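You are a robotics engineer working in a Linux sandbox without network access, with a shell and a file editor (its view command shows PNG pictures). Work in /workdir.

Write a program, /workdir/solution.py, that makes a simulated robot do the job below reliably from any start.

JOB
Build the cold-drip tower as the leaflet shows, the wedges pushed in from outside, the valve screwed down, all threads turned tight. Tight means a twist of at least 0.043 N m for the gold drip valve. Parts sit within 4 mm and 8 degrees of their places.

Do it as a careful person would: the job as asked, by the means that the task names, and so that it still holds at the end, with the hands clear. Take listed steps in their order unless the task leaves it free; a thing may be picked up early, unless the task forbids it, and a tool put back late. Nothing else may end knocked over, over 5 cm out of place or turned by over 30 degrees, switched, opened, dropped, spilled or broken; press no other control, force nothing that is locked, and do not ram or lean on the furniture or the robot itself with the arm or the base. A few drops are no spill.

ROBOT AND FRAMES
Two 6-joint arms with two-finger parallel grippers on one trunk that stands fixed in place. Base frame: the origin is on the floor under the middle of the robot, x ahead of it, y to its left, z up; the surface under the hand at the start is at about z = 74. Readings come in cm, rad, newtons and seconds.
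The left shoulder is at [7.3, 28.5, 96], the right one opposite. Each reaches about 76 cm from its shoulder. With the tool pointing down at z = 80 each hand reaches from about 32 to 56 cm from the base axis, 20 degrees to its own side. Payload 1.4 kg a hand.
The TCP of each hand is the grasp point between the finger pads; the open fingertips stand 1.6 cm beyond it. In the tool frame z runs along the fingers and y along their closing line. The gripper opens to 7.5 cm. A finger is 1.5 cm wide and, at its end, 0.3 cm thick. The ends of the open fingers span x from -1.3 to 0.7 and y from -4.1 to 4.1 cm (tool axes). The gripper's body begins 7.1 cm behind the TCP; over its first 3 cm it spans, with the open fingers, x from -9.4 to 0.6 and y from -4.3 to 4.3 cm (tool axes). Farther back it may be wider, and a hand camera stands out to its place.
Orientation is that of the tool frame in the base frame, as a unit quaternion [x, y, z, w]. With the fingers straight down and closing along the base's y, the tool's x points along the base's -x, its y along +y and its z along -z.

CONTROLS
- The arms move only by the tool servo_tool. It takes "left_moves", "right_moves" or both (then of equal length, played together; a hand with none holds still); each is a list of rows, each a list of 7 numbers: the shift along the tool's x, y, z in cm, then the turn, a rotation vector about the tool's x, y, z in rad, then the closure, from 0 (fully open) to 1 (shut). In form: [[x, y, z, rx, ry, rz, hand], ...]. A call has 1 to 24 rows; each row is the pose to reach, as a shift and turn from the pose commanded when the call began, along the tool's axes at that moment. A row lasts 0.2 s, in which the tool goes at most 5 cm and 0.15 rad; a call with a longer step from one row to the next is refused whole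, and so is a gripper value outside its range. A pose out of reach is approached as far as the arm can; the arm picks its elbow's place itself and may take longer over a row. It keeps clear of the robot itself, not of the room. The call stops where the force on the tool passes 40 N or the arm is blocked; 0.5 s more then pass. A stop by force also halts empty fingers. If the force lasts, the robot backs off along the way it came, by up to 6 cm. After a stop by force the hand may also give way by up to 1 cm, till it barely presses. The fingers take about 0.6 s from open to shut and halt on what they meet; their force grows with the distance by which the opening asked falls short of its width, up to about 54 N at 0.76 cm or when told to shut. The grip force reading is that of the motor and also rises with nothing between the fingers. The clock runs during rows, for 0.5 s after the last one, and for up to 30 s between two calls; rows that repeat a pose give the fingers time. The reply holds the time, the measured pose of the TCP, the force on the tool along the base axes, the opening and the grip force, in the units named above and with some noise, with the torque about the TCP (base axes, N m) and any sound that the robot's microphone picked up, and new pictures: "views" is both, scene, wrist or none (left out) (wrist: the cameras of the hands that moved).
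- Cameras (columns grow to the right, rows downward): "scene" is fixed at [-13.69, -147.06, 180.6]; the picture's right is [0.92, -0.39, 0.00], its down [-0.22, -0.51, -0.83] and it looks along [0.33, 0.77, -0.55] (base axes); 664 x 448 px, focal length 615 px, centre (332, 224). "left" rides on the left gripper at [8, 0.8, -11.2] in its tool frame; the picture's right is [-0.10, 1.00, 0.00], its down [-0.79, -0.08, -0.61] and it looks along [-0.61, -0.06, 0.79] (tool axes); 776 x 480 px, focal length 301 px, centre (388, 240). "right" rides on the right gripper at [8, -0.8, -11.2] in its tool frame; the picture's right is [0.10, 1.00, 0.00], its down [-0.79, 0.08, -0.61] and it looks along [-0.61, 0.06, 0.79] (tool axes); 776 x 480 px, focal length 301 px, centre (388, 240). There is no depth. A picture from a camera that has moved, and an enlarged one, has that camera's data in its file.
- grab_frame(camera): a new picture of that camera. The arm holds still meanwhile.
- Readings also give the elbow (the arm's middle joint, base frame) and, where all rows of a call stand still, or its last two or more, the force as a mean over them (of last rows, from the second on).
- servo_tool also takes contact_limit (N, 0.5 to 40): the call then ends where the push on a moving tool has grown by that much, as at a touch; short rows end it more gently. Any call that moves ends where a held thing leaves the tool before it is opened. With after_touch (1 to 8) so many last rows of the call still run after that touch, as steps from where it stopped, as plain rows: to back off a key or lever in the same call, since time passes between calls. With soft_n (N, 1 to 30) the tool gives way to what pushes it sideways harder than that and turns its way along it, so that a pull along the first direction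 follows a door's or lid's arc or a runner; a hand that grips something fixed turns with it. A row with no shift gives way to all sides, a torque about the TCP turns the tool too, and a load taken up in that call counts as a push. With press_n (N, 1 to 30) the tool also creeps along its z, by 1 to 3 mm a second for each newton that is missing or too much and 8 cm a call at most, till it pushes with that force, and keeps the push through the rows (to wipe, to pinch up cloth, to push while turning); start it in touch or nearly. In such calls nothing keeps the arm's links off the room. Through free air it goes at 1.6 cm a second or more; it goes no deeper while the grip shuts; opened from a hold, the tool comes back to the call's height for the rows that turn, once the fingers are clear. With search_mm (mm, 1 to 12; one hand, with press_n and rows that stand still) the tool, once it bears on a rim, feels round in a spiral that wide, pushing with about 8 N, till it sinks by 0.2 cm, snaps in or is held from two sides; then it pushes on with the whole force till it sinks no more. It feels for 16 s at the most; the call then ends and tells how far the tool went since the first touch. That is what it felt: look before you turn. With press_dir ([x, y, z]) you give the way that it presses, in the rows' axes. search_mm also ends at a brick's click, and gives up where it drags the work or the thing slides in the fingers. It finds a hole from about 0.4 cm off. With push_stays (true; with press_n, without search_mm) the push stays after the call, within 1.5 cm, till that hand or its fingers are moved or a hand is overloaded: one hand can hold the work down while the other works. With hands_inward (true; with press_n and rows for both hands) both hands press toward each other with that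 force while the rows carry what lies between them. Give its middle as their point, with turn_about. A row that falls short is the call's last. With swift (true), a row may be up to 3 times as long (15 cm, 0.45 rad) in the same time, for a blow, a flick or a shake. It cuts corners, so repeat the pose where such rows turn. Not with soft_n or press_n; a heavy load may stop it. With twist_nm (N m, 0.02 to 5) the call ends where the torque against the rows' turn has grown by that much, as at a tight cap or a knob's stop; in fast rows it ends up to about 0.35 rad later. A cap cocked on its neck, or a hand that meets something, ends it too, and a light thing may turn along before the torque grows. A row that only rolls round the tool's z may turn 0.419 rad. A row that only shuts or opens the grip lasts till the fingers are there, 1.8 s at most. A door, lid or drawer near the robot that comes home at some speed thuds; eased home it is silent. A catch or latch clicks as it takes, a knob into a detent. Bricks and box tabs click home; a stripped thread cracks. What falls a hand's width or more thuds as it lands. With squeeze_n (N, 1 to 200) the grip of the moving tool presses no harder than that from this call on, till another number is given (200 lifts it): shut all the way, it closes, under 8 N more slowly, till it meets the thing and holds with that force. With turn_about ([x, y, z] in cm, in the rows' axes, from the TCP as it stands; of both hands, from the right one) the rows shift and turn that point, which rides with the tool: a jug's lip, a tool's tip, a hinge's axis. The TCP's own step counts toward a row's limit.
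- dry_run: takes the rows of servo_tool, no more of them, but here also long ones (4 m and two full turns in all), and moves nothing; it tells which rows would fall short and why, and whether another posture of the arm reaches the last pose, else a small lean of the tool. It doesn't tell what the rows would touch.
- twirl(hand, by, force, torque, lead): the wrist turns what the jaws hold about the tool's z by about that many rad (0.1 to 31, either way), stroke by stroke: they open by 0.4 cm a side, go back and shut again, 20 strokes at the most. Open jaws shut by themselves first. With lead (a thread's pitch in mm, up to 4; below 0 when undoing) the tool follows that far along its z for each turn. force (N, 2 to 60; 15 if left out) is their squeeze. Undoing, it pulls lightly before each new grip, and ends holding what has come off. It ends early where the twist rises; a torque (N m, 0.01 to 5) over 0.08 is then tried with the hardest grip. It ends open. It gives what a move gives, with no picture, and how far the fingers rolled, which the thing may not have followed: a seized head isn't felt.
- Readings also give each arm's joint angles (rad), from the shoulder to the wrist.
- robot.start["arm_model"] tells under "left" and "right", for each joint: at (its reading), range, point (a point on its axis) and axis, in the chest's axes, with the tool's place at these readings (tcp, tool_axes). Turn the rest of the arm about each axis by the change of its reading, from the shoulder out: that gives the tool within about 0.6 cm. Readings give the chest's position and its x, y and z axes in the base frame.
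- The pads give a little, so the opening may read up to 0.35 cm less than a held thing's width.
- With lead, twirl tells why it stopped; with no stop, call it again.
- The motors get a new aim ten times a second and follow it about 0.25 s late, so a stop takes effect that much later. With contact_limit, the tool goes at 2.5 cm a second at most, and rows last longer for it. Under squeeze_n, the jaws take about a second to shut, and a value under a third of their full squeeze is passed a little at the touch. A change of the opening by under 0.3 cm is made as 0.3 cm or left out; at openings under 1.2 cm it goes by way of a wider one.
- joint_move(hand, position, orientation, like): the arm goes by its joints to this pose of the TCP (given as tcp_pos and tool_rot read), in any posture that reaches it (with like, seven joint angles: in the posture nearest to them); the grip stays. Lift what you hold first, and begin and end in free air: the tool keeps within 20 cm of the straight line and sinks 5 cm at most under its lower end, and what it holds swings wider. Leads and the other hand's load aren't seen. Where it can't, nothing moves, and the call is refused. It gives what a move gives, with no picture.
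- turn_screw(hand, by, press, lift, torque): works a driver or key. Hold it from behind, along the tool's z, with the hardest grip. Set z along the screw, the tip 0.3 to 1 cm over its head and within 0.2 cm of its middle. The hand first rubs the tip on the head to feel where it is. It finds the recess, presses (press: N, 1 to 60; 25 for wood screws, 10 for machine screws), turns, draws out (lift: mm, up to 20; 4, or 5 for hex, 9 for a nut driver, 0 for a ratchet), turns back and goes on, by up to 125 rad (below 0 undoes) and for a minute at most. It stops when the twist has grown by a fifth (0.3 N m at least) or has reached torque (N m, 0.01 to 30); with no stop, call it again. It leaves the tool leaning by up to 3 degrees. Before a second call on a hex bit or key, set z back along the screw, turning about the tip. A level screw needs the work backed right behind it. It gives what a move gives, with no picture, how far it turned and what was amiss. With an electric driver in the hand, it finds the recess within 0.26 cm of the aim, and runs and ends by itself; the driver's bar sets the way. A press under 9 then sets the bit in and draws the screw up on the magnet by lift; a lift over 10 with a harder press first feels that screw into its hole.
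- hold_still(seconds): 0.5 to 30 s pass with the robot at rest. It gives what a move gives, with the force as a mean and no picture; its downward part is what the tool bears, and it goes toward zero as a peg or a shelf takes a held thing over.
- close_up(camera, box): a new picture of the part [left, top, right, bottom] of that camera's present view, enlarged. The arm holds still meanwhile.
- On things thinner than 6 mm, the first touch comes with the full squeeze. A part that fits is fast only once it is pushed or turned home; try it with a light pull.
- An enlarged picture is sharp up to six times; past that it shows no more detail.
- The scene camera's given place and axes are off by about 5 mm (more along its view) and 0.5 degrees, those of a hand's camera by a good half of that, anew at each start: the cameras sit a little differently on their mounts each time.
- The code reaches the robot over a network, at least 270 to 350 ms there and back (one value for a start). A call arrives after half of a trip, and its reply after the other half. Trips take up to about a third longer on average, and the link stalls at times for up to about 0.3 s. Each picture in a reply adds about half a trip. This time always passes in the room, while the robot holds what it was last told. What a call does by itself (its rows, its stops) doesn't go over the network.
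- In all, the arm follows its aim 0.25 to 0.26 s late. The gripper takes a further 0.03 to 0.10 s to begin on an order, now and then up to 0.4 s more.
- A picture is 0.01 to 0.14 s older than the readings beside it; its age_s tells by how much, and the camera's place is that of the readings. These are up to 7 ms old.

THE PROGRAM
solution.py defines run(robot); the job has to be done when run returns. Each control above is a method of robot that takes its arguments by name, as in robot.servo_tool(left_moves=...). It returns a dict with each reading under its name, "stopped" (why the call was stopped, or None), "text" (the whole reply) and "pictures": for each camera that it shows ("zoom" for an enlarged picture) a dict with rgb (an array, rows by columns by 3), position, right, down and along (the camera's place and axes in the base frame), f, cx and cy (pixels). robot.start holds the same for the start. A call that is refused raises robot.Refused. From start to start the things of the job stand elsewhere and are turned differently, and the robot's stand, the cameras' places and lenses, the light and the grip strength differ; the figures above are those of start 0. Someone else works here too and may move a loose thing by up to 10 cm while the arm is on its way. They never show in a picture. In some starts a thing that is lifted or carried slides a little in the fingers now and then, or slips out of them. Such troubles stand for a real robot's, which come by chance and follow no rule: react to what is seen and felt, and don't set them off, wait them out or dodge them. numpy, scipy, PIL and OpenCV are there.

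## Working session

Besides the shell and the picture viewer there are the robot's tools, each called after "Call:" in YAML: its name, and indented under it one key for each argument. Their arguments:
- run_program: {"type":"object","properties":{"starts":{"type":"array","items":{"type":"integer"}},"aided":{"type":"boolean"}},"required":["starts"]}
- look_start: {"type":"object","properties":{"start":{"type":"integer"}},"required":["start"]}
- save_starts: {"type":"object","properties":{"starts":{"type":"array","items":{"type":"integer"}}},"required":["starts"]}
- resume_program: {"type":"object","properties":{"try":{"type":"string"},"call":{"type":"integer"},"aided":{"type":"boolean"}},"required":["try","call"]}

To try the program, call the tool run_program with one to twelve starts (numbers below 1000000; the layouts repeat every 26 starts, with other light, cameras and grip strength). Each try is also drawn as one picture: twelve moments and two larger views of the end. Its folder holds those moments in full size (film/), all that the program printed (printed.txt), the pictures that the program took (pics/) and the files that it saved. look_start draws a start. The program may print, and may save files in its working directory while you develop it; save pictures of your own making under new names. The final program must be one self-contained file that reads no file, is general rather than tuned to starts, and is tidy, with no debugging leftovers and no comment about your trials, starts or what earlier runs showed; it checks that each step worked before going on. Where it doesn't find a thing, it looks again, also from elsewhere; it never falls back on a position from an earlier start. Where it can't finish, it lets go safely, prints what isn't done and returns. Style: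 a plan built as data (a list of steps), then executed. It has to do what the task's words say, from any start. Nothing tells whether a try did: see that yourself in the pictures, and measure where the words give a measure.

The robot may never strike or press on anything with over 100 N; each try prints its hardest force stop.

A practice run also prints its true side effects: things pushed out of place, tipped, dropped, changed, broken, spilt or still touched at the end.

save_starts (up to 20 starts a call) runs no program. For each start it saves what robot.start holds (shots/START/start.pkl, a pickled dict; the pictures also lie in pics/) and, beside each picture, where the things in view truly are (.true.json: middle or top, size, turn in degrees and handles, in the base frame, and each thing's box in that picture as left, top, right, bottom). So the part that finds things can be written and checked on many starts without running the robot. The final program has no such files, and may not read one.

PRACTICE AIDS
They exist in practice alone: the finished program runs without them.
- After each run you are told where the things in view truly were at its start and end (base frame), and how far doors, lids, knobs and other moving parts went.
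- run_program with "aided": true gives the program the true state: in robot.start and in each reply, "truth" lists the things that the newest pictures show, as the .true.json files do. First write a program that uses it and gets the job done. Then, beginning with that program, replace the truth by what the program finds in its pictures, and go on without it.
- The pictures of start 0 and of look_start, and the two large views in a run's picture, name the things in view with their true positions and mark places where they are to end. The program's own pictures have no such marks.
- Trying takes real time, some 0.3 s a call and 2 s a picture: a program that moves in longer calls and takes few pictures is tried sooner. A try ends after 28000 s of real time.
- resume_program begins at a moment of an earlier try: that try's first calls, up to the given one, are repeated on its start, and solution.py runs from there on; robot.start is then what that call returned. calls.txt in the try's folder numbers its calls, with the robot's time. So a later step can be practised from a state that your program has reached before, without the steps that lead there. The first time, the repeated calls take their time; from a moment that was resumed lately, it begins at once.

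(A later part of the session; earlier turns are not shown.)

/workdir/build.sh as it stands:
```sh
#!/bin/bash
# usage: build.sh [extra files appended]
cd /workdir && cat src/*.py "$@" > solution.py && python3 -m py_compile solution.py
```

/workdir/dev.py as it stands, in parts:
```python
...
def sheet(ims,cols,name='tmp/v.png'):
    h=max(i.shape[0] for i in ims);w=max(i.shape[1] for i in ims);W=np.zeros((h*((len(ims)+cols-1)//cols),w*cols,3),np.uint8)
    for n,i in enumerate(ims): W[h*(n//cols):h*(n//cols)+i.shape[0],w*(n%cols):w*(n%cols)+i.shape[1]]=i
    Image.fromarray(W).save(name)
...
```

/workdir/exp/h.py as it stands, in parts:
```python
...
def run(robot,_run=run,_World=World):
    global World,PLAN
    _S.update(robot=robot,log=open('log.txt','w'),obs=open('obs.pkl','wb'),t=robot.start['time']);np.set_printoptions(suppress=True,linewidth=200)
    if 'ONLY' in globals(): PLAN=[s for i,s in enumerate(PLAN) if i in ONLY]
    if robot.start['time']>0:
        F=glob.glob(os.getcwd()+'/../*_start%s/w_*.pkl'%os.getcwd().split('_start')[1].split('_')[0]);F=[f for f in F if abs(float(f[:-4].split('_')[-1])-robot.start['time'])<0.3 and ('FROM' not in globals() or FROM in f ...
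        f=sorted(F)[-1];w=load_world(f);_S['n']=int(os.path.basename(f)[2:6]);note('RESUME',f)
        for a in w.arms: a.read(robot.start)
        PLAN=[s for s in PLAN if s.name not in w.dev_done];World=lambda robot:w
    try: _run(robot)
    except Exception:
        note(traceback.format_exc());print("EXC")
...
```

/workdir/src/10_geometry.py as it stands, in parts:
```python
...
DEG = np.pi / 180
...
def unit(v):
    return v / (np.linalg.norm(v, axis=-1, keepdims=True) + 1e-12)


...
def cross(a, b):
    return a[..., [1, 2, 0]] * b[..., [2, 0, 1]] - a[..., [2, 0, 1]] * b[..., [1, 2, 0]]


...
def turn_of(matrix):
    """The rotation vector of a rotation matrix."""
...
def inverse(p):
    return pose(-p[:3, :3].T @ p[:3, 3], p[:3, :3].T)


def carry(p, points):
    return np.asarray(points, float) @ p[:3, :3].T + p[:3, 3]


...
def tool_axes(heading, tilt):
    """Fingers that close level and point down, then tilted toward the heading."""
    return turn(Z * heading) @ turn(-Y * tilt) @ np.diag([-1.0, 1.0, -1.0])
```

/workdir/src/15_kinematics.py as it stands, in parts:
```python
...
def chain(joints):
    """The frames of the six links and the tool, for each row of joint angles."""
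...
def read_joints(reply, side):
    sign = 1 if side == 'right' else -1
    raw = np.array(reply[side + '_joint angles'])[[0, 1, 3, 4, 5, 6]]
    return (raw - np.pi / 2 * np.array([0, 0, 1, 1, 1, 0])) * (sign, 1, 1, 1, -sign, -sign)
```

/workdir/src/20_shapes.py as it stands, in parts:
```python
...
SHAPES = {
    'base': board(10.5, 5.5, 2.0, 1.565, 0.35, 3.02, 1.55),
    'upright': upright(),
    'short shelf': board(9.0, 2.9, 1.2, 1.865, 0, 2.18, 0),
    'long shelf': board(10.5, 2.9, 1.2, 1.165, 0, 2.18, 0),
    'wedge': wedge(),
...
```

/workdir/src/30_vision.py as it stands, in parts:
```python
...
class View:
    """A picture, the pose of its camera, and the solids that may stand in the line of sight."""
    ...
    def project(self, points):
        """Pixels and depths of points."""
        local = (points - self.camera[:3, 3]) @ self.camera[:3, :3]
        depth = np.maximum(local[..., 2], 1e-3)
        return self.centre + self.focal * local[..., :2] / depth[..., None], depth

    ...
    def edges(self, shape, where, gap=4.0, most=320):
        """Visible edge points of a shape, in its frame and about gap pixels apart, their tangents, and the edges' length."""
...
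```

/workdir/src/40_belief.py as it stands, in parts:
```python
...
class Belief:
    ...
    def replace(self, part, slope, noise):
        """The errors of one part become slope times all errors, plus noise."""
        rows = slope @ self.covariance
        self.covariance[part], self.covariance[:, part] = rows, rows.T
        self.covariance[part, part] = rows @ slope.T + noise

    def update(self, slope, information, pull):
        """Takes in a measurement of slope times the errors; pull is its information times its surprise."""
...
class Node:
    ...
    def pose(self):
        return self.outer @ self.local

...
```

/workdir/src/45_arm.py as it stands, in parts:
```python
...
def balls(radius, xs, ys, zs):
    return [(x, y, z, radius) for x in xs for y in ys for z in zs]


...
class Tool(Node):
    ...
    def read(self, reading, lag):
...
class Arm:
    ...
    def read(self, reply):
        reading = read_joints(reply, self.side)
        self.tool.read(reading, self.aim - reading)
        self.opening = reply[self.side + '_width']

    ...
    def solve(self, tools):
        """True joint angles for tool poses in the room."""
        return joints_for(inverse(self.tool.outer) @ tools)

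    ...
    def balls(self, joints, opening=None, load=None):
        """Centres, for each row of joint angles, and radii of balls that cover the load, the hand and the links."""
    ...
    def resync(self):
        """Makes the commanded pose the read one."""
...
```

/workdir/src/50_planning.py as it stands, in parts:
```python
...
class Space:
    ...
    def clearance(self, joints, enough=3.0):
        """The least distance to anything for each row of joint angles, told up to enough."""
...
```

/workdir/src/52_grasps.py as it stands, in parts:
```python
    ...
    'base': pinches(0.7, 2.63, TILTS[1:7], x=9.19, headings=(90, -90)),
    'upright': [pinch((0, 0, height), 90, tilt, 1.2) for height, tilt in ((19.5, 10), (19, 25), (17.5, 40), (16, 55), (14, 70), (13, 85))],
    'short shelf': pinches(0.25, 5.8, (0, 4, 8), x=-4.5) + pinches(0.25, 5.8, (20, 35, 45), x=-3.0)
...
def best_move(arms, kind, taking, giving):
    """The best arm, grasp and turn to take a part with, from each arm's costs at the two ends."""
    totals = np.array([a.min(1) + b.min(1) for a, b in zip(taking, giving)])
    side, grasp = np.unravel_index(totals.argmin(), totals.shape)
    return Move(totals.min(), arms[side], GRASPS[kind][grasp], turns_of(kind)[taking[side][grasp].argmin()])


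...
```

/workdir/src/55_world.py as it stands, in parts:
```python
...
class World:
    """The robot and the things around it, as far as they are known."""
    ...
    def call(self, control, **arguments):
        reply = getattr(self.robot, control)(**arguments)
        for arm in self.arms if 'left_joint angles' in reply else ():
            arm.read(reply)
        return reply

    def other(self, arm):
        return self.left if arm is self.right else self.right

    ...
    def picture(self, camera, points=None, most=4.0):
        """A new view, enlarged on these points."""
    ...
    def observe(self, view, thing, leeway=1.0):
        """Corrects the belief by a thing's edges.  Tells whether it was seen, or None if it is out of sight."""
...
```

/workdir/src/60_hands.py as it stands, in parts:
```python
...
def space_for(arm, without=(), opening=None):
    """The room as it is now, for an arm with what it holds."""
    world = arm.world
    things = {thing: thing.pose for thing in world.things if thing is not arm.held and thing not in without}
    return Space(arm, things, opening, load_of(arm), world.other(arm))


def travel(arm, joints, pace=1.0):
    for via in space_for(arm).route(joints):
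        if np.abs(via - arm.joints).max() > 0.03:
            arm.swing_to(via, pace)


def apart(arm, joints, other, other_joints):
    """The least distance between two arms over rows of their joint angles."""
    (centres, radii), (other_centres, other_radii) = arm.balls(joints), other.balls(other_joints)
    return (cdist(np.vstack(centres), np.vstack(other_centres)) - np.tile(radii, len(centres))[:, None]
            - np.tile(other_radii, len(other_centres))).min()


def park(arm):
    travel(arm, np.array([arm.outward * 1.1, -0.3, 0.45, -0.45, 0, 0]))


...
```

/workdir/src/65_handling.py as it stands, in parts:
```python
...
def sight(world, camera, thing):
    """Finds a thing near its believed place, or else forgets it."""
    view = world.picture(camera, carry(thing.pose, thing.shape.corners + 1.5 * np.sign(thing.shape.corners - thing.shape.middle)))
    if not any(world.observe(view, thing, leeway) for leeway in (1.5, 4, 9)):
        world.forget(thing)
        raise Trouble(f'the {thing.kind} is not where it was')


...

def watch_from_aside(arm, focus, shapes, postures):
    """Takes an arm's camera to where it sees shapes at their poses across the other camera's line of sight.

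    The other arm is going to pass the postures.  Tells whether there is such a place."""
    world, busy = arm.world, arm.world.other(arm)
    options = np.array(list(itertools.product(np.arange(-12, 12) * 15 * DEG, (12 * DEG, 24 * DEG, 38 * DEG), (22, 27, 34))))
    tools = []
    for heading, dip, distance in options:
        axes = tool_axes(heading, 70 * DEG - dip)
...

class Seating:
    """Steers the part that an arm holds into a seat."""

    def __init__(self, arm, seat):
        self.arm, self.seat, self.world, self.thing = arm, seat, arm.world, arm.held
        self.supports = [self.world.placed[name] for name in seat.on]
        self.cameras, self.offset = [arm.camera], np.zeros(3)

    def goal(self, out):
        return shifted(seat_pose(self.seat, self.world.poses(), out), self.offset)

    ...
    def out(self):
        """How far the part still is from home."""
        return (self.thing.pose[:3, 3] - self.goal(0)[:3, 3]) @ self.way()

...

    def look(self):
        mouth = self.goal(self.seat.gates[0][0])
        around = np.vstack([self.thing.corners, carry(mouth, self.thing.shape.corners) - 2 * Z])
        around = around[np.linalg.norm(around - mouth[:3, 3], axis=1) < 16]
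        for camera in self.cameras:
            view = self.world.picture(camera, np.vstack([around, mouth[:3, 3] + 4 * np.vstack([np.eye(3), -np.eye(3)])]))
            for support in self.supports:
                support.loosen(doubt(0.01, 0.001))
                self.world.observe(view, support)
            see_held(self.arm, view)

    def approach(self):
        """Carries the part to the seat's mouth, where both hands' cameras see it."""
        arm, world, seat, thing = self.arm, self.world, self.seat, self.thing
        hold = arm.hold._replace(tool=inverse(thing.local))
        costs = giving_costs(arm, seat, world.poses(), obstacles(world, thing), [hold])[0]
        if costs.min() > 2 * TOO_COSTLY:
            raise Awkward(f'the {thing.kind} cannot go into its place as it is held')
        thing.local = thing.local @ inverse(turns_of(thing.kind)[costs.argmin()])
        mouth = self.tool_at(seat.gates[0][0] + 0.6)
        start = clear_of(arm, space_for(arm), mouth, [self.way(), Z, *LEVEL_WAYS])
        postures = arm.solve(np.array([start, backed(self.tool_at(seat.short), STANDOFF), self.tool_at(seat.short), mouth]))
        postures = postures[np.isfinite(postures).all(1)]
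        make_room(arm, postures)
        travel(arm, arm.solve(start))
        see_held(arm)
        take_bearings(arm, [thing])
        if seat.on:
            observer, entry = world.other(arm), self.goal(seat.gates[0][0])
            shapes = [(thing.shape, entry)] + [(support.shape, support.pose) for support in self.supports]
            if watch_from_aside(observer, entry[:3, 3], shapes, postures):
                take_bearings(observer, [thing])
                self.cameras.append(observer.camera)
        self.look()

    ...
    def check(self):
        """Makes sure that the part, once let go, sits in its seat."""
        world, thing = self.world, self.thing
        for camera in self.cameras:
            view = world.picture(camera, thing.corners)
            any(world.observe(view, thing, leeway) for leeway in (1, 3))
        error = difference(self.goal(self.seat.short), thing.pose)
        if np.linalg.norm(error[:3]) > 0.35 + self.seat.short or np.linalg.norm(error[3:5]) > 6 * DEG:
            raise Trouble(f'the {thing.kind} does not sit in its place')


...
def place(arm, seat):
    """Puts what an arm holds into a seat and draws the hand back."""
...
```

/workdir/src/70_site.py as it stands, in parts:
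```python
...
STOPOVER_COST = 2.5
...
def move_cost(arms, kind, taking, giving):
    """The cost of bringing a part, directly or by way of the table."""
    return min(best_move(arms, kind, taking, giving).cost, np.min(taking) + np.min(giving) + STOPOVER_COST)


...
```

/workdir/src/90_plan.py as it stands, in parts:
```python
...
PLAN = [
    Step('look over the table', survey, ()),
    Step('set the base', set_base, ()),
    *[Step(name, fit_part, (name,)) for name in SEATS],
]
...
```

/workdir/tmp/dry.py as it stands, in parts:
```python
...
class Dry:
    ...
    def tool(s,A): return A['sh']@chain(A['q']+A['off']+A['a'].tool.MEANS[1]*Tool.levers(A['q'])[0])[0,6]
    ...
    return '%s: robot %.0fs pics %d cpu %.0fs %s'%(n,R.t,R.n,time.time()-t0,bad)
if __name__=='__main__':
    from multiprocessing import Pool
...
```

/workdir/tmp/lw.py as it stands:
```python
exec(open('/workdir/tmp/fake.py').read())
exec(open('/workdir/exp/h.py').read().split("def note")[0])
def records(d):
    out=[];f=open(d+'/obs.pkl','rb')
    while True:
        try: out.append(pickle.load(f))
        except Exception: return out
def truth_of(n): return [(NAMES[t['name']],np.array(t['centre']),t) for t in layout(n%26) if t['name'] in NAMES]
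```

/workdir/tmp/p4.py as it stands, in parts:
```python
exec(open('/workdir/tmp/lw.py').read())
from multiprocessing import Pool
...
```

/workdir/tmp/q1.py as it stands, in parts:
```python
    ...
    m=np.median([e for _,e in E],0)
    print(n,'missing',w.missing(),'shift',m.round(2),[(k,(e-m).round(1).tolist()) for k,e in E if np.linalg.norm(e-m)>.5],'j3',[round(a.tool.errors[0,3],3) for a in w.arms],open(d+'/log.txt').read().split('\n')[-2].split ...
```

```bash
cd /workdir && cut -c1-190 runs/019_start1/log.txt; cat > tmp/ov.py <<'EOF'
"""ov.py RUN n1 n2 ... : overlays of the fits made on the pictures of these calls (green seen, red not, yellow out of sight)"""
exec(open('/workdir/tmp/lw.py').read())
def pic_of(d,n):
    F=glob.glob(d+'/pics/%03d_*.png'%(n+1-offset_of(d)))[0];p=json.load(open(F[:-3]+'json'));im=np.array(Image.open(F).convert('RGB'));return p,im
def offset_of(d):
    L=open(d+'/log.txt').readline().split();return int(L[0]) if 'RESUME' in L and not RESUME_KEEPS else 0
RESUME_KEEPS=True
def views_of(d):
    V={}
    for r in records(d):
        if r[0]=='view': V[r[1]]=dict(cam=r[2],mask=r[3],balls=r[4],obs=[])
        if r[0]=='obs': V[r[1]]['obs'].append(r[2:])
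    return V
def make_view(d,n,v,o=None):
    p,im=pic_of(d,n);view=View({**p,'rgb':im},o[2] if o else np.eye(4));view.mask=cv2.imdecode(v['mask'],0);view.balls=v['balls'].astype(float)
    if o: view.solids=[(SHAPES[k],T.astype(float)) for k,T in o[6]]
    return view
def overlay(d,n,v,width=520):
    view=make_view(d,n,v);im=view.rgb.astype(float);im=(np.clip(im/np.percentile(im,99.5),0,1)**.7*255).astype(np.uint8);s=width/im.shape[1];im=cv2.resize(im,None,fx=s,fy=s,interpolation=cv2.INTER_AREA)
    for o in {o[0]+str(np.round(o[3][:2,3]/3)):o for o in v['obs']}.values():
        view=make_view(d,n,v,o);T=o[4][0];P=view.project(carry(T,view.edges(SHAPES[o[0]],T,gap=6/s)[0]))[0]
        for u in P: cv2.circle(im,tuple((((u+.5)*s-.5)*16).astype(int).tolist()),12,{True:(0,255,0),False:(255,0,0),None:(255,255,0)}[o[1]],-1,cv2.LINE_AA,4)
    cv2.putText(im,'%d %s '%(n,v['cam'])+' '.join('%s%d'%(o[0][:3],o[4][2]*100) for o in v['obs'][:5]),(3,12),0,.42,(255,255,0),1,cv2.LINE_AA);return im
if __name__=='__main__':
    d=glob.glob('/workdir/runs/*'+sys.argv[1])[0];V=views_of(d);N=[min(V,key=lambda k:abs(k-int(n))) for n in sys.argv[2:]]
    sheet([overlay(d,n,V[n],776 if len(N)<3 else 600 if len(N)<5 else 480) for n in N],2 if len(N)<5 else 3)
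EOF
```

```text
   0    0.0 STEP look over the table
 103  110.8 SNAP look over the table cpu 19
 103  110.8 STEP set the base
 104  112.1 SNAP set the base cpu 19
 104  112.1 STEP first upright
 104  112.1 PICK upright left cost 0.17 tilt 70 [58.64 22.87 86.29]
 110  122.5   steer l tool z16.34 [1.7 1.4 2.2] [ 3 -5  5] tol 5.0 F [-6.8, 0.9, 2.4] w 2.71 :rac90 r:dis78 r:upr66 r:wed89 r:wed92 r:col77 l:upr88 l:upr97 l:upr99
 112  125.8   steer l tool z15.44 [3.  0.  1.6] [-7 -8 -1] tol 2.5 F [-7.6, 0.9, 1.0] w 2.71  l:upr99
 114  128.2   steer l tool z15.64 [ 0.7 -0.1 -0.4] [-4  8 -6] tol 2.5 F [-4.7, 0.9, 2.1] w 2.71  l:upr100
 116  131.4   steer l tool z15.16 [-1.9  1.8 -3.1] [ 0 12  3] tol 1.6 F [-8.4, 0.5, 1.5] w 2.71  l:upr100
 118  133.8   steer l tool z14.85 [ 0.1 -0.2  0. ] [  1  -1 -11] tol 1.6 F [-6.6, 0.6, 0.3] w 2.71  l:upr100
 123  143.9   held [ 0.01  0.12 -0.11  8.67  0.4   4.6 ] w 1.15
 123  143.9 PLACE first upright
 128  151.6   cams [[24.0, -1.0, 89.0]]
 130  155.7   steer l upright z2.25 [ 2.7 -5.5  4.5] [-35 -17  -7] tol 2.5 F [-1.9, 4.3, 1.5] w 1.15 :wed76 l:bas94 l:val81 l:col65 l:spr88 l:bas- l:upr100 l:bas- l:upr100
 132  158.0   steer l upright z2.58 [ 0.6 -1.8  1.2] [-20  -8  -7] tol 2.5 F [-1.0, 2.5, 1.9] w 1.15  l:bas- l:upr100
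 134  160.3   steer l upright z2.16 [-0.1 -0.6  1.4] [-20 -10  -8] tol 1.2 F [-2.6, 4.2, 1.6] w 1.15  l:bas- l:upr100
 136  163.0   steer l upright z1.52 [0.2 0.2 0.9] [ 0 -3  2] tol 1.0 F [-0.2, -2.0, 2.4] w 1.15  l:bas- l:upr100
 138  165.7   steer l upright z0.53 [-0.1  0.8 -0.9] [ 3 -2  0] tol 1.0 F [0.5, 1.4, 4.5] w 1.15  l:bas- l:upr100
 141  170.6 TROUBLE the upright does not sit in its place
 141  170.6   check [-1.9  2.7 -1.6  3.1  1.  -3.7]  l:upr93
 142  172.6 SNAP first upright cpu 21
```

```bash
cd /workdir && python3 tmp/ov.py 019_start1 118 127 128 130 134 141
```

```text
Traceback (most recent call last):
  File "/workdir/tmp/ov.py", line 26, in <module>
    sheet([overlay(d,n,V[n],776 if len(N)<3 else 600 if len(N)<5 else 480) for n in N],2 if len(N)<5 else 3)
           ~~~~~~~^^^^^^^^^^^^^^^^^^^^^^^^^^^^^^^^^^^^^^^^^^^^^^^^^^^^^^^^
  File "/workdir/tmp/ov.py", line 19, in overlay
    view=make_view(d,n,v);im=view.rgb.astype(float);im=(np.clip(im/np.percentile(im,99.5),0,1)**.7*255).astype(np.uint8);s=width/im.shape[1];im=cv2.resize(im,None,fx=s,fy=s,interpolation=cv2.INTER_AREA)
  File "/workdir/tmp/ov.py", line 15, in make_view
    p,im=pic_of(d,n);view=View({**p,'rgb':im},o[2] if o else np.eye(4));view.mask=cv2.imdecode(v['mask'],0);view.balls=v['balls'].astype(float)
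         ~~~~~~^^^^^
  File "/workdir/tmp/ov.py", line 4, in pic_of
    F=glob.glob(d+'/pics/%03d_*.png'%(n+1-offset_of(d)))[0];p=json.load(open(F[:-3]+'json'));im=np.array(Image.open(F).convert('RGB'));return p,im
      ~~~~~~~~~~~~~~~~~~~~~~~~~~~~~~~~~~~~~~~~~~~~~~~~~~^^^
IndexError: list index out of range
```

View /workdir/tmp/v.png

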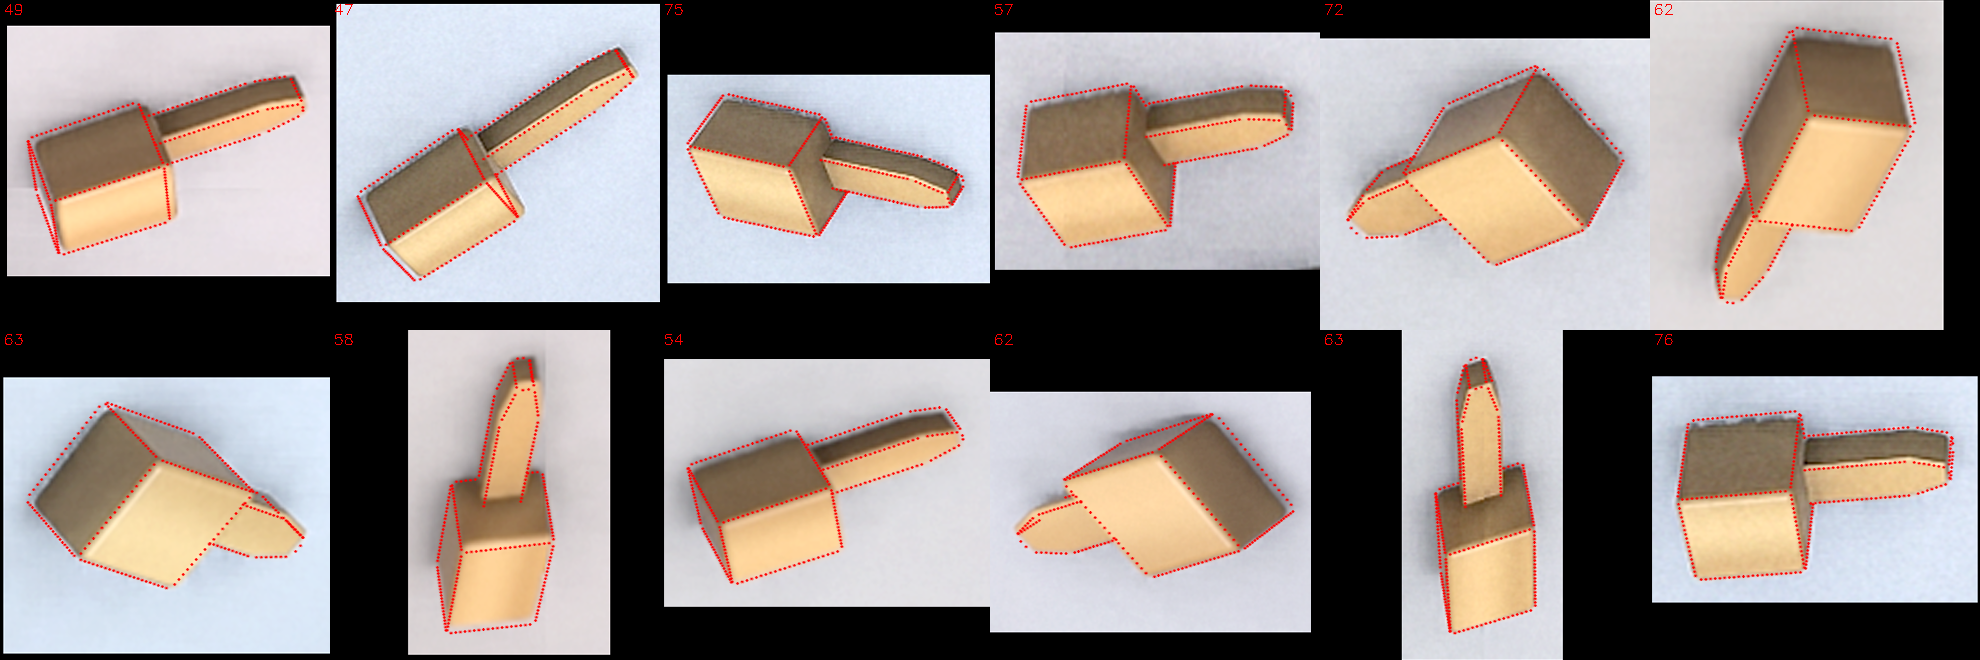

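```bash
cd /workdir && ls runs/019_start1/pics | grep png | tr '\n' ' ' | cut -c1-900; echo; ls runs/019_start1/pics | grep png | tail -5; sed -n '1,8p;116,120p' runs/019_start1/calls.txt; cat runs/019_start1/pics/$(ls runs/019_start1/pics | grep zoom.json | tail -1)
```

```text
000_left.png 000_right.png 000_scene.png 002_zoom.png 004_zoom.png 005_scene.png 006_zoom.png 007_zoom.png 008_zoom.png 009_zoom.png 013_scene.png 014_zoom.png 015_zoom.png 016_zoom.png 017_zoom.png 018_zoom.png 019_zoom.png 020_zoom.png 022_zoom.png 023_zoom.png 024_zoom.png 025_zoom.png 026_zoom.png 028_zoom.png 029_zoom.png 030_zoom.png 031_zoom.png 032_zoom.png 033_zoom.png 034_zoom.png 036_zoom.png 037_zoom.png 038_zoom.png 039_zoom.png 040_zoom.png 041_zoom.png 044_left.png 045_zoom.png 046_zoom.png 047_zoom.png 048_zoom.png 049_zoom.png 052_right.png 053_zoom.png 054_zoom.png 055_zoom.png 056_zoom.png 057_zoom.png 058_zoom.png 059_zoom.png 060_zoom.png 063_left.png 064_zoom.png 065_zoom.png 067_zoom.png 068_zoom.png 069_zoom.png 070_zoom.png 073_right.png 074_zoom.png 075_zoom.png 076_zoom.png 077_zoom.png 078_zoom.png 079_zoom.png 082_left.png 083_zoom.png 084_zoom.png 085_zoom.p

153_zoom.png
155_zoom.png
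157_zoom.png
160_zoom.png
163_zoom.png
1 1.0 s joint_move
2 1.3 s close_up
3 2.5 s joint_move
4 2.8 s close_up
5 3.3 s grab_frame
6 5.2 s close_up
7 5.9 s close_up
8 6.5 s close_up
116 131.7 s grab_frame
117 133.8 s servo_tool
118 134.1 s grab_frame
119 136.5 s servo_tool
120 139.3 s servo_tool
{"position": [25.39, 3.08, 86.31], "right": [0.9976, 0.0192, 0.0654], "down": [-0.0682, 0.3002, 0.9515], "along": [-0.0014, -0.9537, 0.3008], "f": 411.4, "cx": 398.3, "cy": 328.5, "age_s": 0.087}
```

```bash
cd /workdir && python3 - <<'EOF'
p='tmp/ov.py';s=open(p).read()
a=s.index("def pic_of");b=s.index("def views_of")
s=s[:a]+'''FILES={}
def pic_of(d,n):
    F=FILES[d,n];return json.load(open(F[:-3]+'json')),np.array(Image.open(F).convert('RGB'))
'''+s[b:]
s=s.replace("    return V\n","    F=sorted(glob.glob(d+'/pics/*.png'),key=lambda f:int(os.path.basename(f).split('_')[0]));FILES.update({(d,n):f for n,f in zip(sorted(V)[::-1],F[::-1])})\n    return V\n")
open(p,'w').write(s)
EOF
python3 tmp/ov.py 019_start1 118 127 128 130 134 141
```

```text
(no output)
```

View /workdir/tmp/v.png

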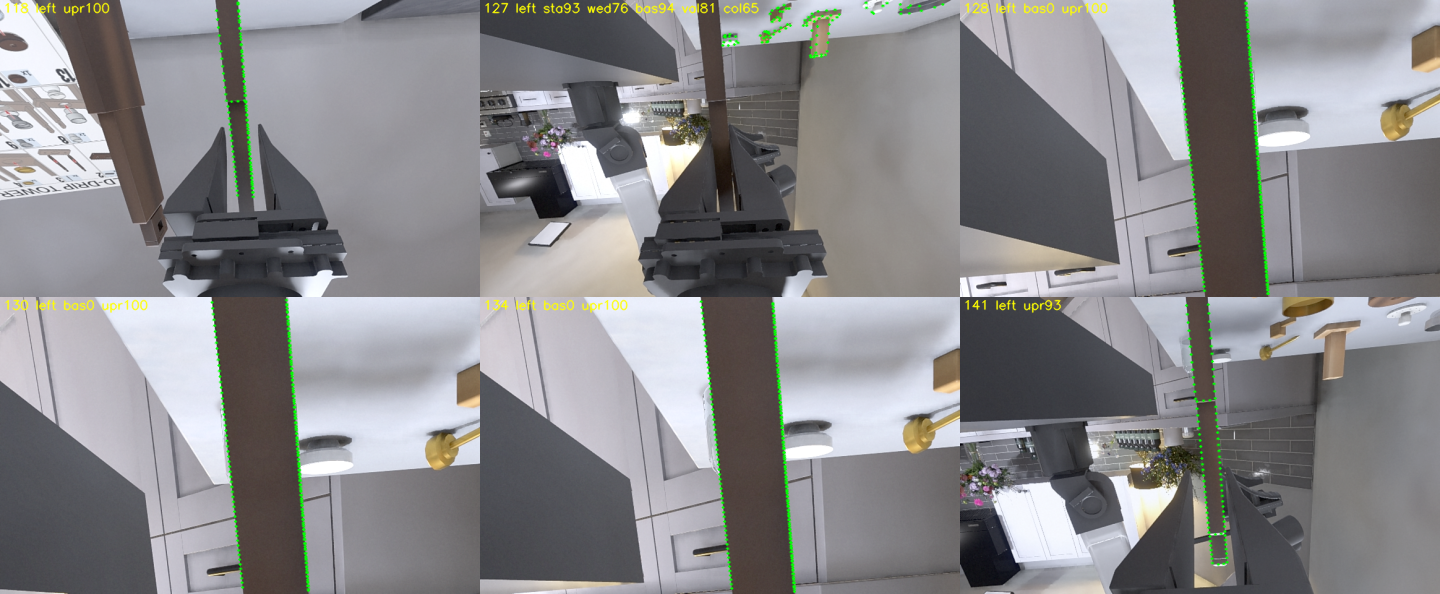

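```bash
cd /workdir && python3 - <<'EOF'
p='/workdir/src/65_handling.py';s=open(p).read()
a=s.index("def watch_from_aside");b=s.index("class Seating")
s=s[:a]+'''def vantages(arm, focus):
    """Postures, and their camera poses, from which a point shows clear of the fingers."""
    joints = np.random.default_rng(1).uniform((-1.9, -0.8, -1.0, -2.6, -1.3, -1.9), (1.9, 1.6, 1.35, -0.2, 1.3, 1.9), (30000, 6))
    joints[0] = arm.joints
    cameras = arm.tool.outer @ chain(joints)[:, 6] @ arm.camera.local
    rays = focus - cameras[:, :3, 3]
    right, down, ahead = (rays[:, None] @ cameras[:, :3, :3])[:, 0].T
    distance = np.linalg.norm(rays, axis=1)
    dip = -rays[:, 2] / distance
    usable = (distance > 17) & (distance < 48) & (dip > 0.14) & (dip < 0.75) & (np.abs(right) < ahead - 6) & (down > 5 - 0.78 * ahead)
    usable &= (down < -0.15 * ahead - 3) | (down < 0.1 * ahead) & (np.abs(right) > 0.35 * ahead + 5)
    return joints[usable], cameras[usable]


def watch_from_aside(arm, focus, shapes, postures):
    """Takes an arm's camera to where it sees shapes at their poses across the other camera's line of sight.

    The other arm is going to pass the postures.  Tells whether there is such a place."""
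    world, busy = arm.world, arm.world.other(arm)
    joints, cameras = vantages(arm, focus)
    centres, radii = busy.balls(postures[-1])
    ray = unit(focus - carry(busy.tool.outer @ chain(postures[-1])[0, 6], busy.camera.local[:3, 3]))
    rays = focus - cameras[:, :3, 3]
    merits = (np.linalg.norm(cross(ray, unit(rays) * (1, 1, 0)), axis=1) ** 2 + 0.15) / np.sqrt(np.linalg.norm(rays, axis=1))
    merits *= np.exp(-0.06 * np.abs(joints - arm.joints).sum(1)) * (space_for(arm).clearance(joints, 4.0) > 3.5)
    options = []
    for i in itertools.islice((i for i in np.argsort(-merits) if merits[i] and apart(arm, joints[i], busy, postures) > 7), 40):
        view = View(arm.camera.lens, cameras[i])
        view.balls, counts = np.column_stack([centres[0], np.maximum(radii, 0.3)]), []
        for shape, where, thing in shapes:
            view.solids = [(other.shape, other.pose) for other in world.things if other is not thing and other is not busy.held]
            points, _, length = view.edges(shape, where, most=60)
            counts.append(0.5 + length * (np.linalg.norm(carry(where, points) - focus, axis=1) < 9).sum() / max(len(points), 1))
        options.append((merits[i] * np.exp(np.log(counts).mean()), i))
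    for _, i in sorted(options, reverse=True)[:3]:
        try:
            travel(arm, joints[i])
            return True
        except Blocked:
            continue
    return False


'''+s[b:]
s=s.replace("shapes = [(thing.shape, entry)] + [(support.shape, support.pose) for support in self.supports]","shapes = [(thing.shape, entry, thing)] + [(support.shape, support.pose, support) for support in self.supports]")
s=s.replace('''            view = world.picture(camera, thing.corners)
            any(''','''            view = world.picture(camera, self.surroundings())
            for support in self.supports:
                world.observe(view, support)
            any(''')
s=s.replace('''    def look(self):
        mouth = self.goal(self.seat.gates[0][0])
        around = np.vstack([self.thing.corners, carry(mouth, self.thing.shape.corners) - 2 * Z])
        around = around[np.linalg.norm(around - mouth[:3, 3], axis=1) < 16]
        for camera in self.cameras:
            view = self.world.picture(camera, np.vstack([around, mouth[:3, 3] + 4 * np.vstack([np.eye(3), -np.eye(3)])]))
''','''    def surroundings(self):
        """Points around the part and the mouth of its seat."""
        mouth = self.goal(self.seat.gates[0][0])
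        return np.vstack([self.thing.corners, carry(mouth, self.thing.shape.corners), mouth[:3, 3] + 4 * np.vstack([np.eye(3), -np.eye(3)])])

    def look(self):
        for camera in self.cameras:
            view = self.world.picture(camera, self.surroundings())
''')
open(p,'w').write(s)
p='/workdir/src/52_grasps.py';s=open(p).read()
s=s.replace("90, tilt, 1.2) for height, tilt in","90, tilt, 1.2, tilt / 100)\n                for height, tilt in")
open(p,'w').write(s)
EOF
python3 tmp/dry.py 1 2 9 19 2>&1 | tail -12; grep -h cams tmp/dry1.txt | cut -c13- | tr '\n' ';'
```

```text
1: robot 1120s pics 353 cpu 23s []
2: robot 1001s pics 341 cpu 18s []
9: robot 876s pics 248 cpu 13s ['second wedge']
19: robot 0s pics 0 cpu 0s ['first upright']
first upright: no hand can bring the upright to its place
second wedge: the wedge is not to be seen
  cams [[25.0, -2.0, 100.0], [14.0, -50.0, 95.0]];  cams [[39.0, -1.0, 95.0], [21.0, -39.0, 91.0]];  cams [[32.0, -45.0, 84.0], [57.0, 8.0, 98.0]];  cams [[32.0, -27.0, 104.0], [44.0, 20.0, 89.0]];  cams [[32.0, -29.0, 101.0], [57.0, 9.0, 98.0]];  cams [[27.0, -26.0, 83.0]];  cams [[19.0, -17.0, 114.0], [30.0, 12.0, 105.0]];  cams [[32.0, -28.0, 102.0], [48.0, 10.0, 94.0]];  cams [[18.0, -17.0, 103.0], [30.0, 11.0, 98.0]];  cams [[23.0, -26.0, 101.0], [15.0, 5.0, 101.0]];  cams [[21.0, -17.0, 112.0], [30.0, 12.0, 105.0]];  cams [[6.0, -17.0, 109.0], [19.0, 13.0, 107.0]];  cams [[37.0, -16.0, 106.0], [30.0, 12.0, 105.0]];  cams [[21.0, -23.0, 110.0], [15.0, 5.0, 101.0]];  cams [[21.0, -23.0, 112.0], [16.0, 13.0, 106.0]];  cams [[18.0, -17.0, 107.0], [18.0, 15.0, 109.0]];
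```

```bash
cd /workdir && python3 - <<'EOF'
p='/workdir/src/70_site.py';s=open(p).read()
s=s.replace("    return min(best_move(arms, kind, taking, giving).cost, np.min(taking) + np.min(giving) + STOPOVER_COST)","    detour = np.min(taking) + np.min(giving) + STOPOVER_COST if kind != 'upright' else np.inf\n    return min(best_move(arms, kind, taking, giving).cost, detour)")
open(p,'w').write(s)
EOF
./build.sh exp/h.py; ls runs/019_start1/w_*
```

```text
runs/019_start1/w_0103_look-over-the-table_110.8.pkl
runs/019_start1/w_0104_set-the-base_112.1.pkl
runs/019_start1/w_0142_first-upright_172.6.pkl
```

Call:
resume_program:
  try: "019_start1"
  call: 104
  aided: true

```text
start 1: the program ran to its end; ended at 189 s after 56 calls; force stops 0; side effects: none; picture: runs/020_start1/film.png
truly, at the start (base frame, cm): walnut tower base middle [32.1, -15.6, 75.0], turned -179.0 degrees; walnut upright middle [59.0, 23.0, 86.3], turned -83.0 degrees; bamboo wedge middle [29.9, -27.2, 74.9], turned 36.0 degrees; walnut upright middle [60.1, 14.0, 86.3], turned -83.0 degrees; bamboo wedge middle [37.7, -42.7, 74.9], turned -123.0 degrees; short walnut shelf middle [28.5, 24.4, 75.6], turned -97.0 degrees; long walnut shelf middle [29.4, 1.0, 74.6], turned 161.0 degrees; gold drip dish middle [37.9, -33.1, 74.7], turned -64.0 degrees; small glass carafe middle [23.7, -46.7, 77.1], turned 171.0 degrees; white carafe collar middle [28.5, -58.1, 74.9], turned -112.0 degrees; short brewing glass middle [50.7, -21.6, 76.6], turned -37.0 degrees; steel tea basket middle [55.9, -33.4, 76.3], turned 91.0 degrees; white drip spreader middle [56.5, -43.3, 75.0], turned 107.0 degrees; tall blue water glass middle [51.3, 1.0, 77.7], turned 73.0 degrees; round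 walnut lid middle [47.7, -32.1, 74.8], turned 99.0 degrees; gold drip valve middle [40.5, -55.1, 74.8], turned -11.0 degrees
truly, at the end (base frame, cm): walnut tower base middle [32.1, -15.6, 75.0], turned -179.0 degrees; walnut upright middle [24.9, -15.7, 86.3], turned -178.0 degrees; bamboo wedge middle [29.9, -27.2, 74.9], turned 36.0 degrees; walnut upright middle [60.0, 14.2, 86.3], turned -83.0 degrees; bamboo wedge middle [37.7, -42.7, 74.9], turned -123.0 degrees; short walnut shelf middle [28.5, 24.4, 75.6], turned -97.0 degrees; long walnut shelf middle [29.4, 1.0, 74.6], turned 161.0 degrees; gold drip dish middle [37.9, -33.1, 74.7], turned -64.0 degrees; small glass carafe middle [23.7, -46.7, 77.1], turned 171.0 degrees; white carafe collar middle [28.5, -58.1, 74.9], turned -112.0 degrees; short brewing glass middle [50.7, -21.6, 76.6], turned -37.0 degrees; steel tea basket middle [55.9, -33.4, 76.3], turned 91.0 degrees; white drip spreader middle [56.5, -43.3, 75.0], turned 107.0 degrees; tall blue water glass middle [51.3, 1.0, 77.7], turned 73.0 degrees; round walnut lid middle [47.7, -32.1, 74.8], turned 99.0 degrees; gold drip valve middle [40.5, -55.1, 74.8], turned -11.0 degrees
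first upright: the upright does not sit in its place
EXC
```

```bash
cd /workdir && cut -c1-190 runs/020_start1/log.txt | tail -42
```

```text
 104  112.1 RESUME /workdir/runs/020_start1/../019_start1/w_0104_set-the-base_112.1.pkl
 104  112.1 STEP first upright
 104  112.1 PICK upright left cost 0.57 tilt 40 [58.64 22.87 86.29]
 110  121.7   steer l tool z22.27 [4.  0.7 2.9] [-1 -9  0] tol 5.0 F [-8.7, 1.1, -2.6] w 2.71  l:upr87 l:rac96 l:upr98 l:upr99
 112  125.0   steer l tool z20.69 [ 0.5  0.1 -2.8] [ 4  8 -6] tol 2.5 F [-8.4, 1.7, -0.8] w 2.71  l:upr99
 114  127.1   steer l tool z20.49 [-0.5  0.3 -0.8] [ 3  8 -6] tol 2.5 F [-6.6, 0.5, -0.4] w 2.71  l:upr100
 116  130.2   steer l tool z18.84 [ 0.3  2.1 -1.1] [-2 -1  2] tol 1.6 F [-10.6, 1.5, -1.8] w 2.71  l:upr99
 118  132.4   steer l tool z18.96 [-0.7  0.6 -2.4] [-8  6 -4] tol 1.6 F [-1.1, -0.1, 2.9] w 2.71  l:upr99
 120  134.5   steer l tool z18.36 [ 1.7 -0.   3.7] [-14   0  -1] tol 1.6 F [2.6, -1.1, 2.7] w 2.71  l:upr98
 122  136.7   steer l tool z18.73 [ 0.2 -1.1 -0. ] [-14   1  -6] tol 1.6 F [-9.2, 1.6, -2.4] w 2.71  l:upr99
 126  144.9   held [ 0.17 -0.96  0.25 10.58  2.37  4.54] w 1.15
 126  144.9 PLACE first upright
 134  159.7   cams [[24.0, -1.0, 100.0], [23.0, -47.0, 91.0]]
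 137  163.8   steer l upright z2.10 [ 0.4 -6.5  5.7] [-23  -5  -4] tol 2.5 F [1.9, -0.7, 2.4] w 1.15 ed89 l:bas100 l:upr98 r:bas73 r:upr72 l:bas100 l:upr98 r:bas74 r:upr79
 140  166.6   steer l upright z2.33 [ 1.6 -4.1  3.4] [-17 -14 -22] tol 2.5 F [-2.9, 6.6, -2.1] w 1.15  l:bas100 l:upr97 r:bas74 r:upr92
 143  169.4   steer l upright z2.11 [ 1.3 -3.   1.6] [-19 -10   0] tol 1.2 F [-2.9, 6.6, -2.3] w 1.15  l:bas100 l:upr99 r:bas75 r:upr72
 146  172.0   steer l upright z2.17 [ 0.5 -1.4  1. ] [-15  -8   0] tol 1.2 F [-3.7, 5.3, -1.6] w 1.15  l:bas100 l:upr100 r:bas74 r:upr77
 149  174.6   steer l upright z2.20 [-0.2 -0.3  0.8] [-14  -5  -1] tol 1.2 F [-1.2, 3.5, -0.5] w 1.15  l:bas100 l:upr97 r:bas74 r:upr77
 152  177.8   steer l upright z0.78 [ 0.2 -1.9  8. ] [-11  -3   1] tol 1.0 F [5.9, -8.1, 0.6] w 1.15  l:bas100 l:upr99 r:bas73 r:upr71
 155  180.6   steer l upright z0.45 [ 0.2 -1.4 -0.4] [-8 -4 -2] tol 1.0 F [2.8, -5.0, 2.7] w 1.15  l:bas100 l:upr99 r:bas74 r:upr79
 159  186.4 TROUBLE the upright does not sit in its place
 159  186.4   check [ 0.2  2.8 -2.1  8.4  0.   5.2] bas100 l:upr94 r:bas74 r:upr84
 160  188.9 Traceback (most recent call last):
  File "solution.py", line 2054, in run
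    try: _run(robot)
         ~~~~^^^^^^^
  File "solution.py", line 1990, in run
    if not carry_out(world, step):
           ~~~~~~~~~^^^^^^^^^^^^^
  File "solution.py", line 2014, in <lambda>
    old=globals()[name] if owner is None else getattr(owner,name);new=lambda *a,**k:f(old,*a,**k)
                                                                                    ~^^^^^^^^^^^^
  File "solution.py", line 2044, in _
    w.dev_done=getattr(w,'dev_done',[])+[step.name]*bool(r);snapshot(w,step.name);return r
                                                            ~~~~~~~~^^^^^^^^^^^^^
  File "solution.py", line 2011, in snapshot
    world.call('hold_still',seconds=0.5);_P(open('w_%04d_%s_%.1f.pkl'%(_S['n'],tag.replace(' ','-'),_S['t']),'wb')).dump(world);note('SNAP',tag,'cpu %.0f'%time.process_time())
                                         ~~~~~~~~~~~~~~~~~~~~~~~~~~~~~~~~~~~~~~~~~~~~~~~~~~~~~~~~~~~~~~~~~~~~~~~~~~~~~~~^^^^^^^
_pickle.PicklingError: Can't pickle <class '<run_path>.World'>: import of module '<run_path>' failed
```

```bash
cd /workdir && python3 - <<'EOF'
p='exp/h.py';s=open(p).read()
s=s.replace("    global World,PLAN\n","    global PLAN\n").replace(";World=lambda robot:w","\n        World.__new__=lambda cls,*a:w;World.__init__=lambda *a:None")
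open(p,'w').write(s)
EOF
python3 tmp/ov.py 020_start1 154 155 158 159; cat > tmp/mv.py <<'EOF'
exec(open('/workdir/tmp/lw.py').read())
d=glob.glob('/workdir/runs/*'+sys.argv[1])[0];side=sys.argv[2];i=side=='right';prev=None
for r in records(d):
    if r[0]=='call':
        q=read_joints(r[4],side);aim=r[5][i]
        if prev is not None and int(sys.argv[3])<=r[1]<=int(sys.argv[4]) and np.abs(aim-prev[1]).max()>1e-6:
            f=lambda v:' '.join('%4.0f'%(x*1e3) for x in v);print(r[1],'daim',f(aim-prev[1]),'| dq',f(q-prev[0]),'| lag',f(aim-q))
        prev=q,aim
EOF
python3 tmp/mv.py 020_start1 left 108 156
```

```text
109 daim   34   71  -17  -55  -38  -41 | dq   19   75  -12  -59  -14  -19 | lag    9   18  -24  -19  -13  -14
111 daim   15   83  -46  -47   -8  -12 | dq   18   73  -38  -57  -15  -17 | lag    6   27  -31   -9   -6  -10
113 daim   -2   -0   14   -8    0   -7 | dq    0    4    0   -6   -2   -2 | lag    4   23  -18  -10   -4  -15
115 daim   12   68  -50  -23  -14  -12 | dq    3   71  -49  -14   -5  -12 | lag   13   21  -18  -19  -13  -15
117 daim   -5   -6   43   -4   42    6 | dq    0   -2    2   -5   14    0 | lag    8   16   22  -18   14  -10
119 daim   -0   -1    8   -6   -7   -8 | dq    0    0   24  -17    0   -7 | lag    8   15    6   -8    8  -10
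121 daim   -0   -1  -40   28    0    3 | dq    4    0  -17   14   -2    0 | lag    4   14  -17    6   10   -7
123 daim    0    0    3    0   -0    0 | dq   -2    0    0    0    0    0 | lag    6   14  -15    6    9   -7
124 daim    0  -43 -106  116   -0    0 | dq    2    0  -89  117   -2    0 | lag    4  -29  -31    5   11   -7
125 daim    0   53 -107  124   -2    0 | dq    0    6 -107  120    2   -2 | lag    4   17  -32    9    7   -5
127 daim  108 -779  792 -102 -142  -50 | dq  104 -744  751  -70 -126  -49 | lag    8  -18    9  -23   -8   -6
128 daim -1047  587 -475  -59 -360 -517 | dq -1033  550 -440  -57 -352 -506 | lag   -6   19  -26  -24  -16  -17
135 daim   -1    6   96  -68   32   42 | dq    0   12   56  -70    8   13 | lag   -7   13   14  -22    8   14
138 daim    2   -1  -51    9   -2   16 | dq    0    0   -9    0    0   21 | lag   -5   12  -28  -13    6    9
141 daim    0    9   13  -16  -32  -45 | dq    0    7    0   -4  -10  -21 | lag   -4   14  -15  -25  -16  -15
144 daim    0   -3    0   -5    5    5 | dq    0    0    0   -3    0    0 | lag   -4   11  -15  -27  -11  -10
147 daim    0   -0    0   -2    0    0 | dq    0    0    2   -5    0    0 | lag   -4   11  -17  -24  -11   -9
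150 daim    0  -45   86  -55   -6    0 | dq    0   -3   61  -62    0   -2 | lag   -4  -32    9  -17  -17   -7
153 daim    0   20   22  -34    5   28 | dq    0    1   14  -19    0    5 | lag   -4  -13   17  -32  -11   16
156 daim    0    1   -8   15    0   -7 | dq    0    0    0  -14   -2    2 | lag   -4  -12    9   -3   -9    7
```

View /workdir/tmp/v.png

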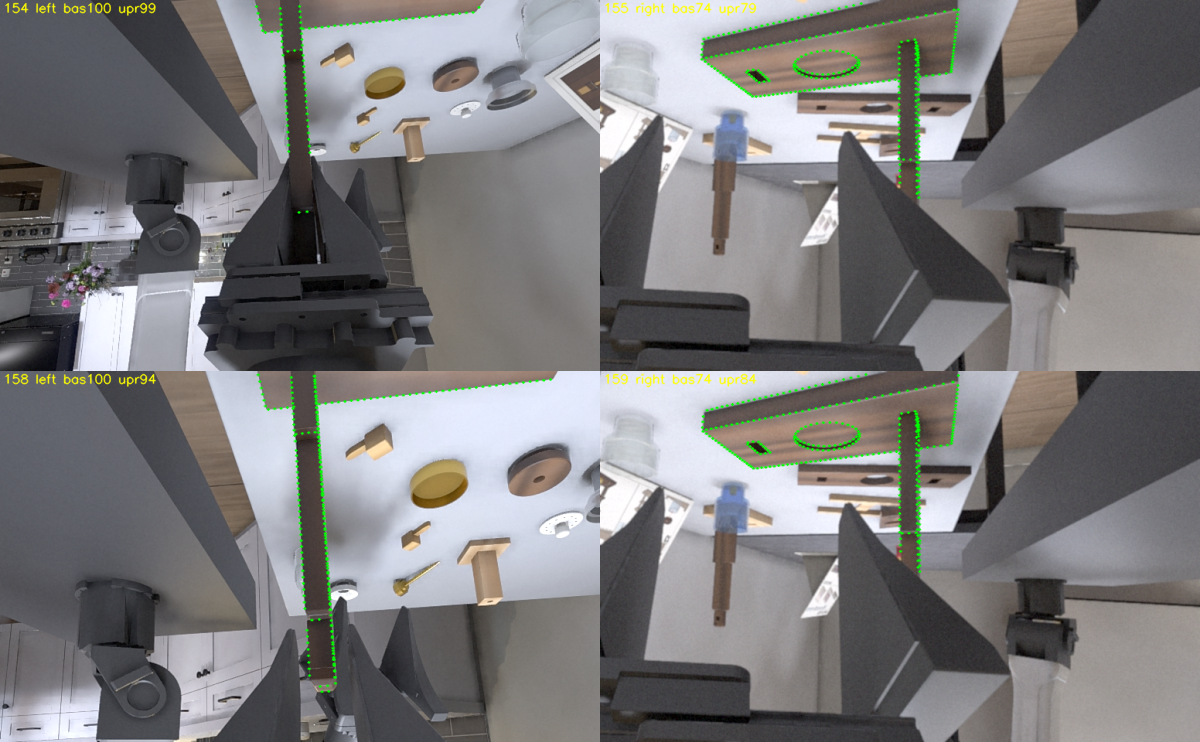

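```bash
cd /workdir && cat > exp/e10.py <<'EOF'


def run(robot):
    import pickle
    w=World(robot);rng=np.random.default_rng(0);out=[]
    for a in w.arms: a.resync()
    for a in w.arms: park(a)
    home=[a.solve(pose((36,a.outward*28,97),tool_axes(0,40*DEG))) for a in w.arms]
    for a,h in zip(w.arms,home): travel(a,h)
    home=[a.tool.reading.copy() for a in w.arms]
    for n in range(240):
        mode=['step','ramp','pulse1','pulse2'][n%4];k={};rec=[]
        for a,h in zip(w.arms,home):
            q=a.tool.reading;d=np.where(rng.random(6)<.5-(q-h)*6,1,-1);p=d*rng.uniform(.008,.06,6)*np.array([.55,1,1,1,.8,.8])
            rows={'step':[q+p]*3,'ramp':list(np.linspace(a.aim,q+p,6)[1:])+[q+p]*2,'pulse1':[q+p,q+.2*p,q+.2*p],'pulse2':[q+p,q+p,q+.3*p,q+.3*p]}[mode]
            M=inverse(chain(a.aim)[0,6])@chain(np.array(rows))[:,6];rec.append((q.copy(),a.aim.copy(),p))
            k[a.side+'_moves']=[[*m[:3,3].tolist(),*turn_of(m[:3,:3]).tolist(),0] for m in M];a.new=rows[-1]
        try:
            old=[a.aim for a in w.arms]
            for a in w.arms: a.aim=a.new
            r=w.call('servo_tool',**k)
        except robot.Refused:
            for a,o in zip(w.arms,old): a.aim=o
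            continue
        out.append((mode,rec,[a.tool.reading.copy() for a in w.arms],r['stopped']))
    pickle.dump(out,open('log.pkl','wb'))
EOF
./build.sh exp/e10.py
```

```text
(no output)
```

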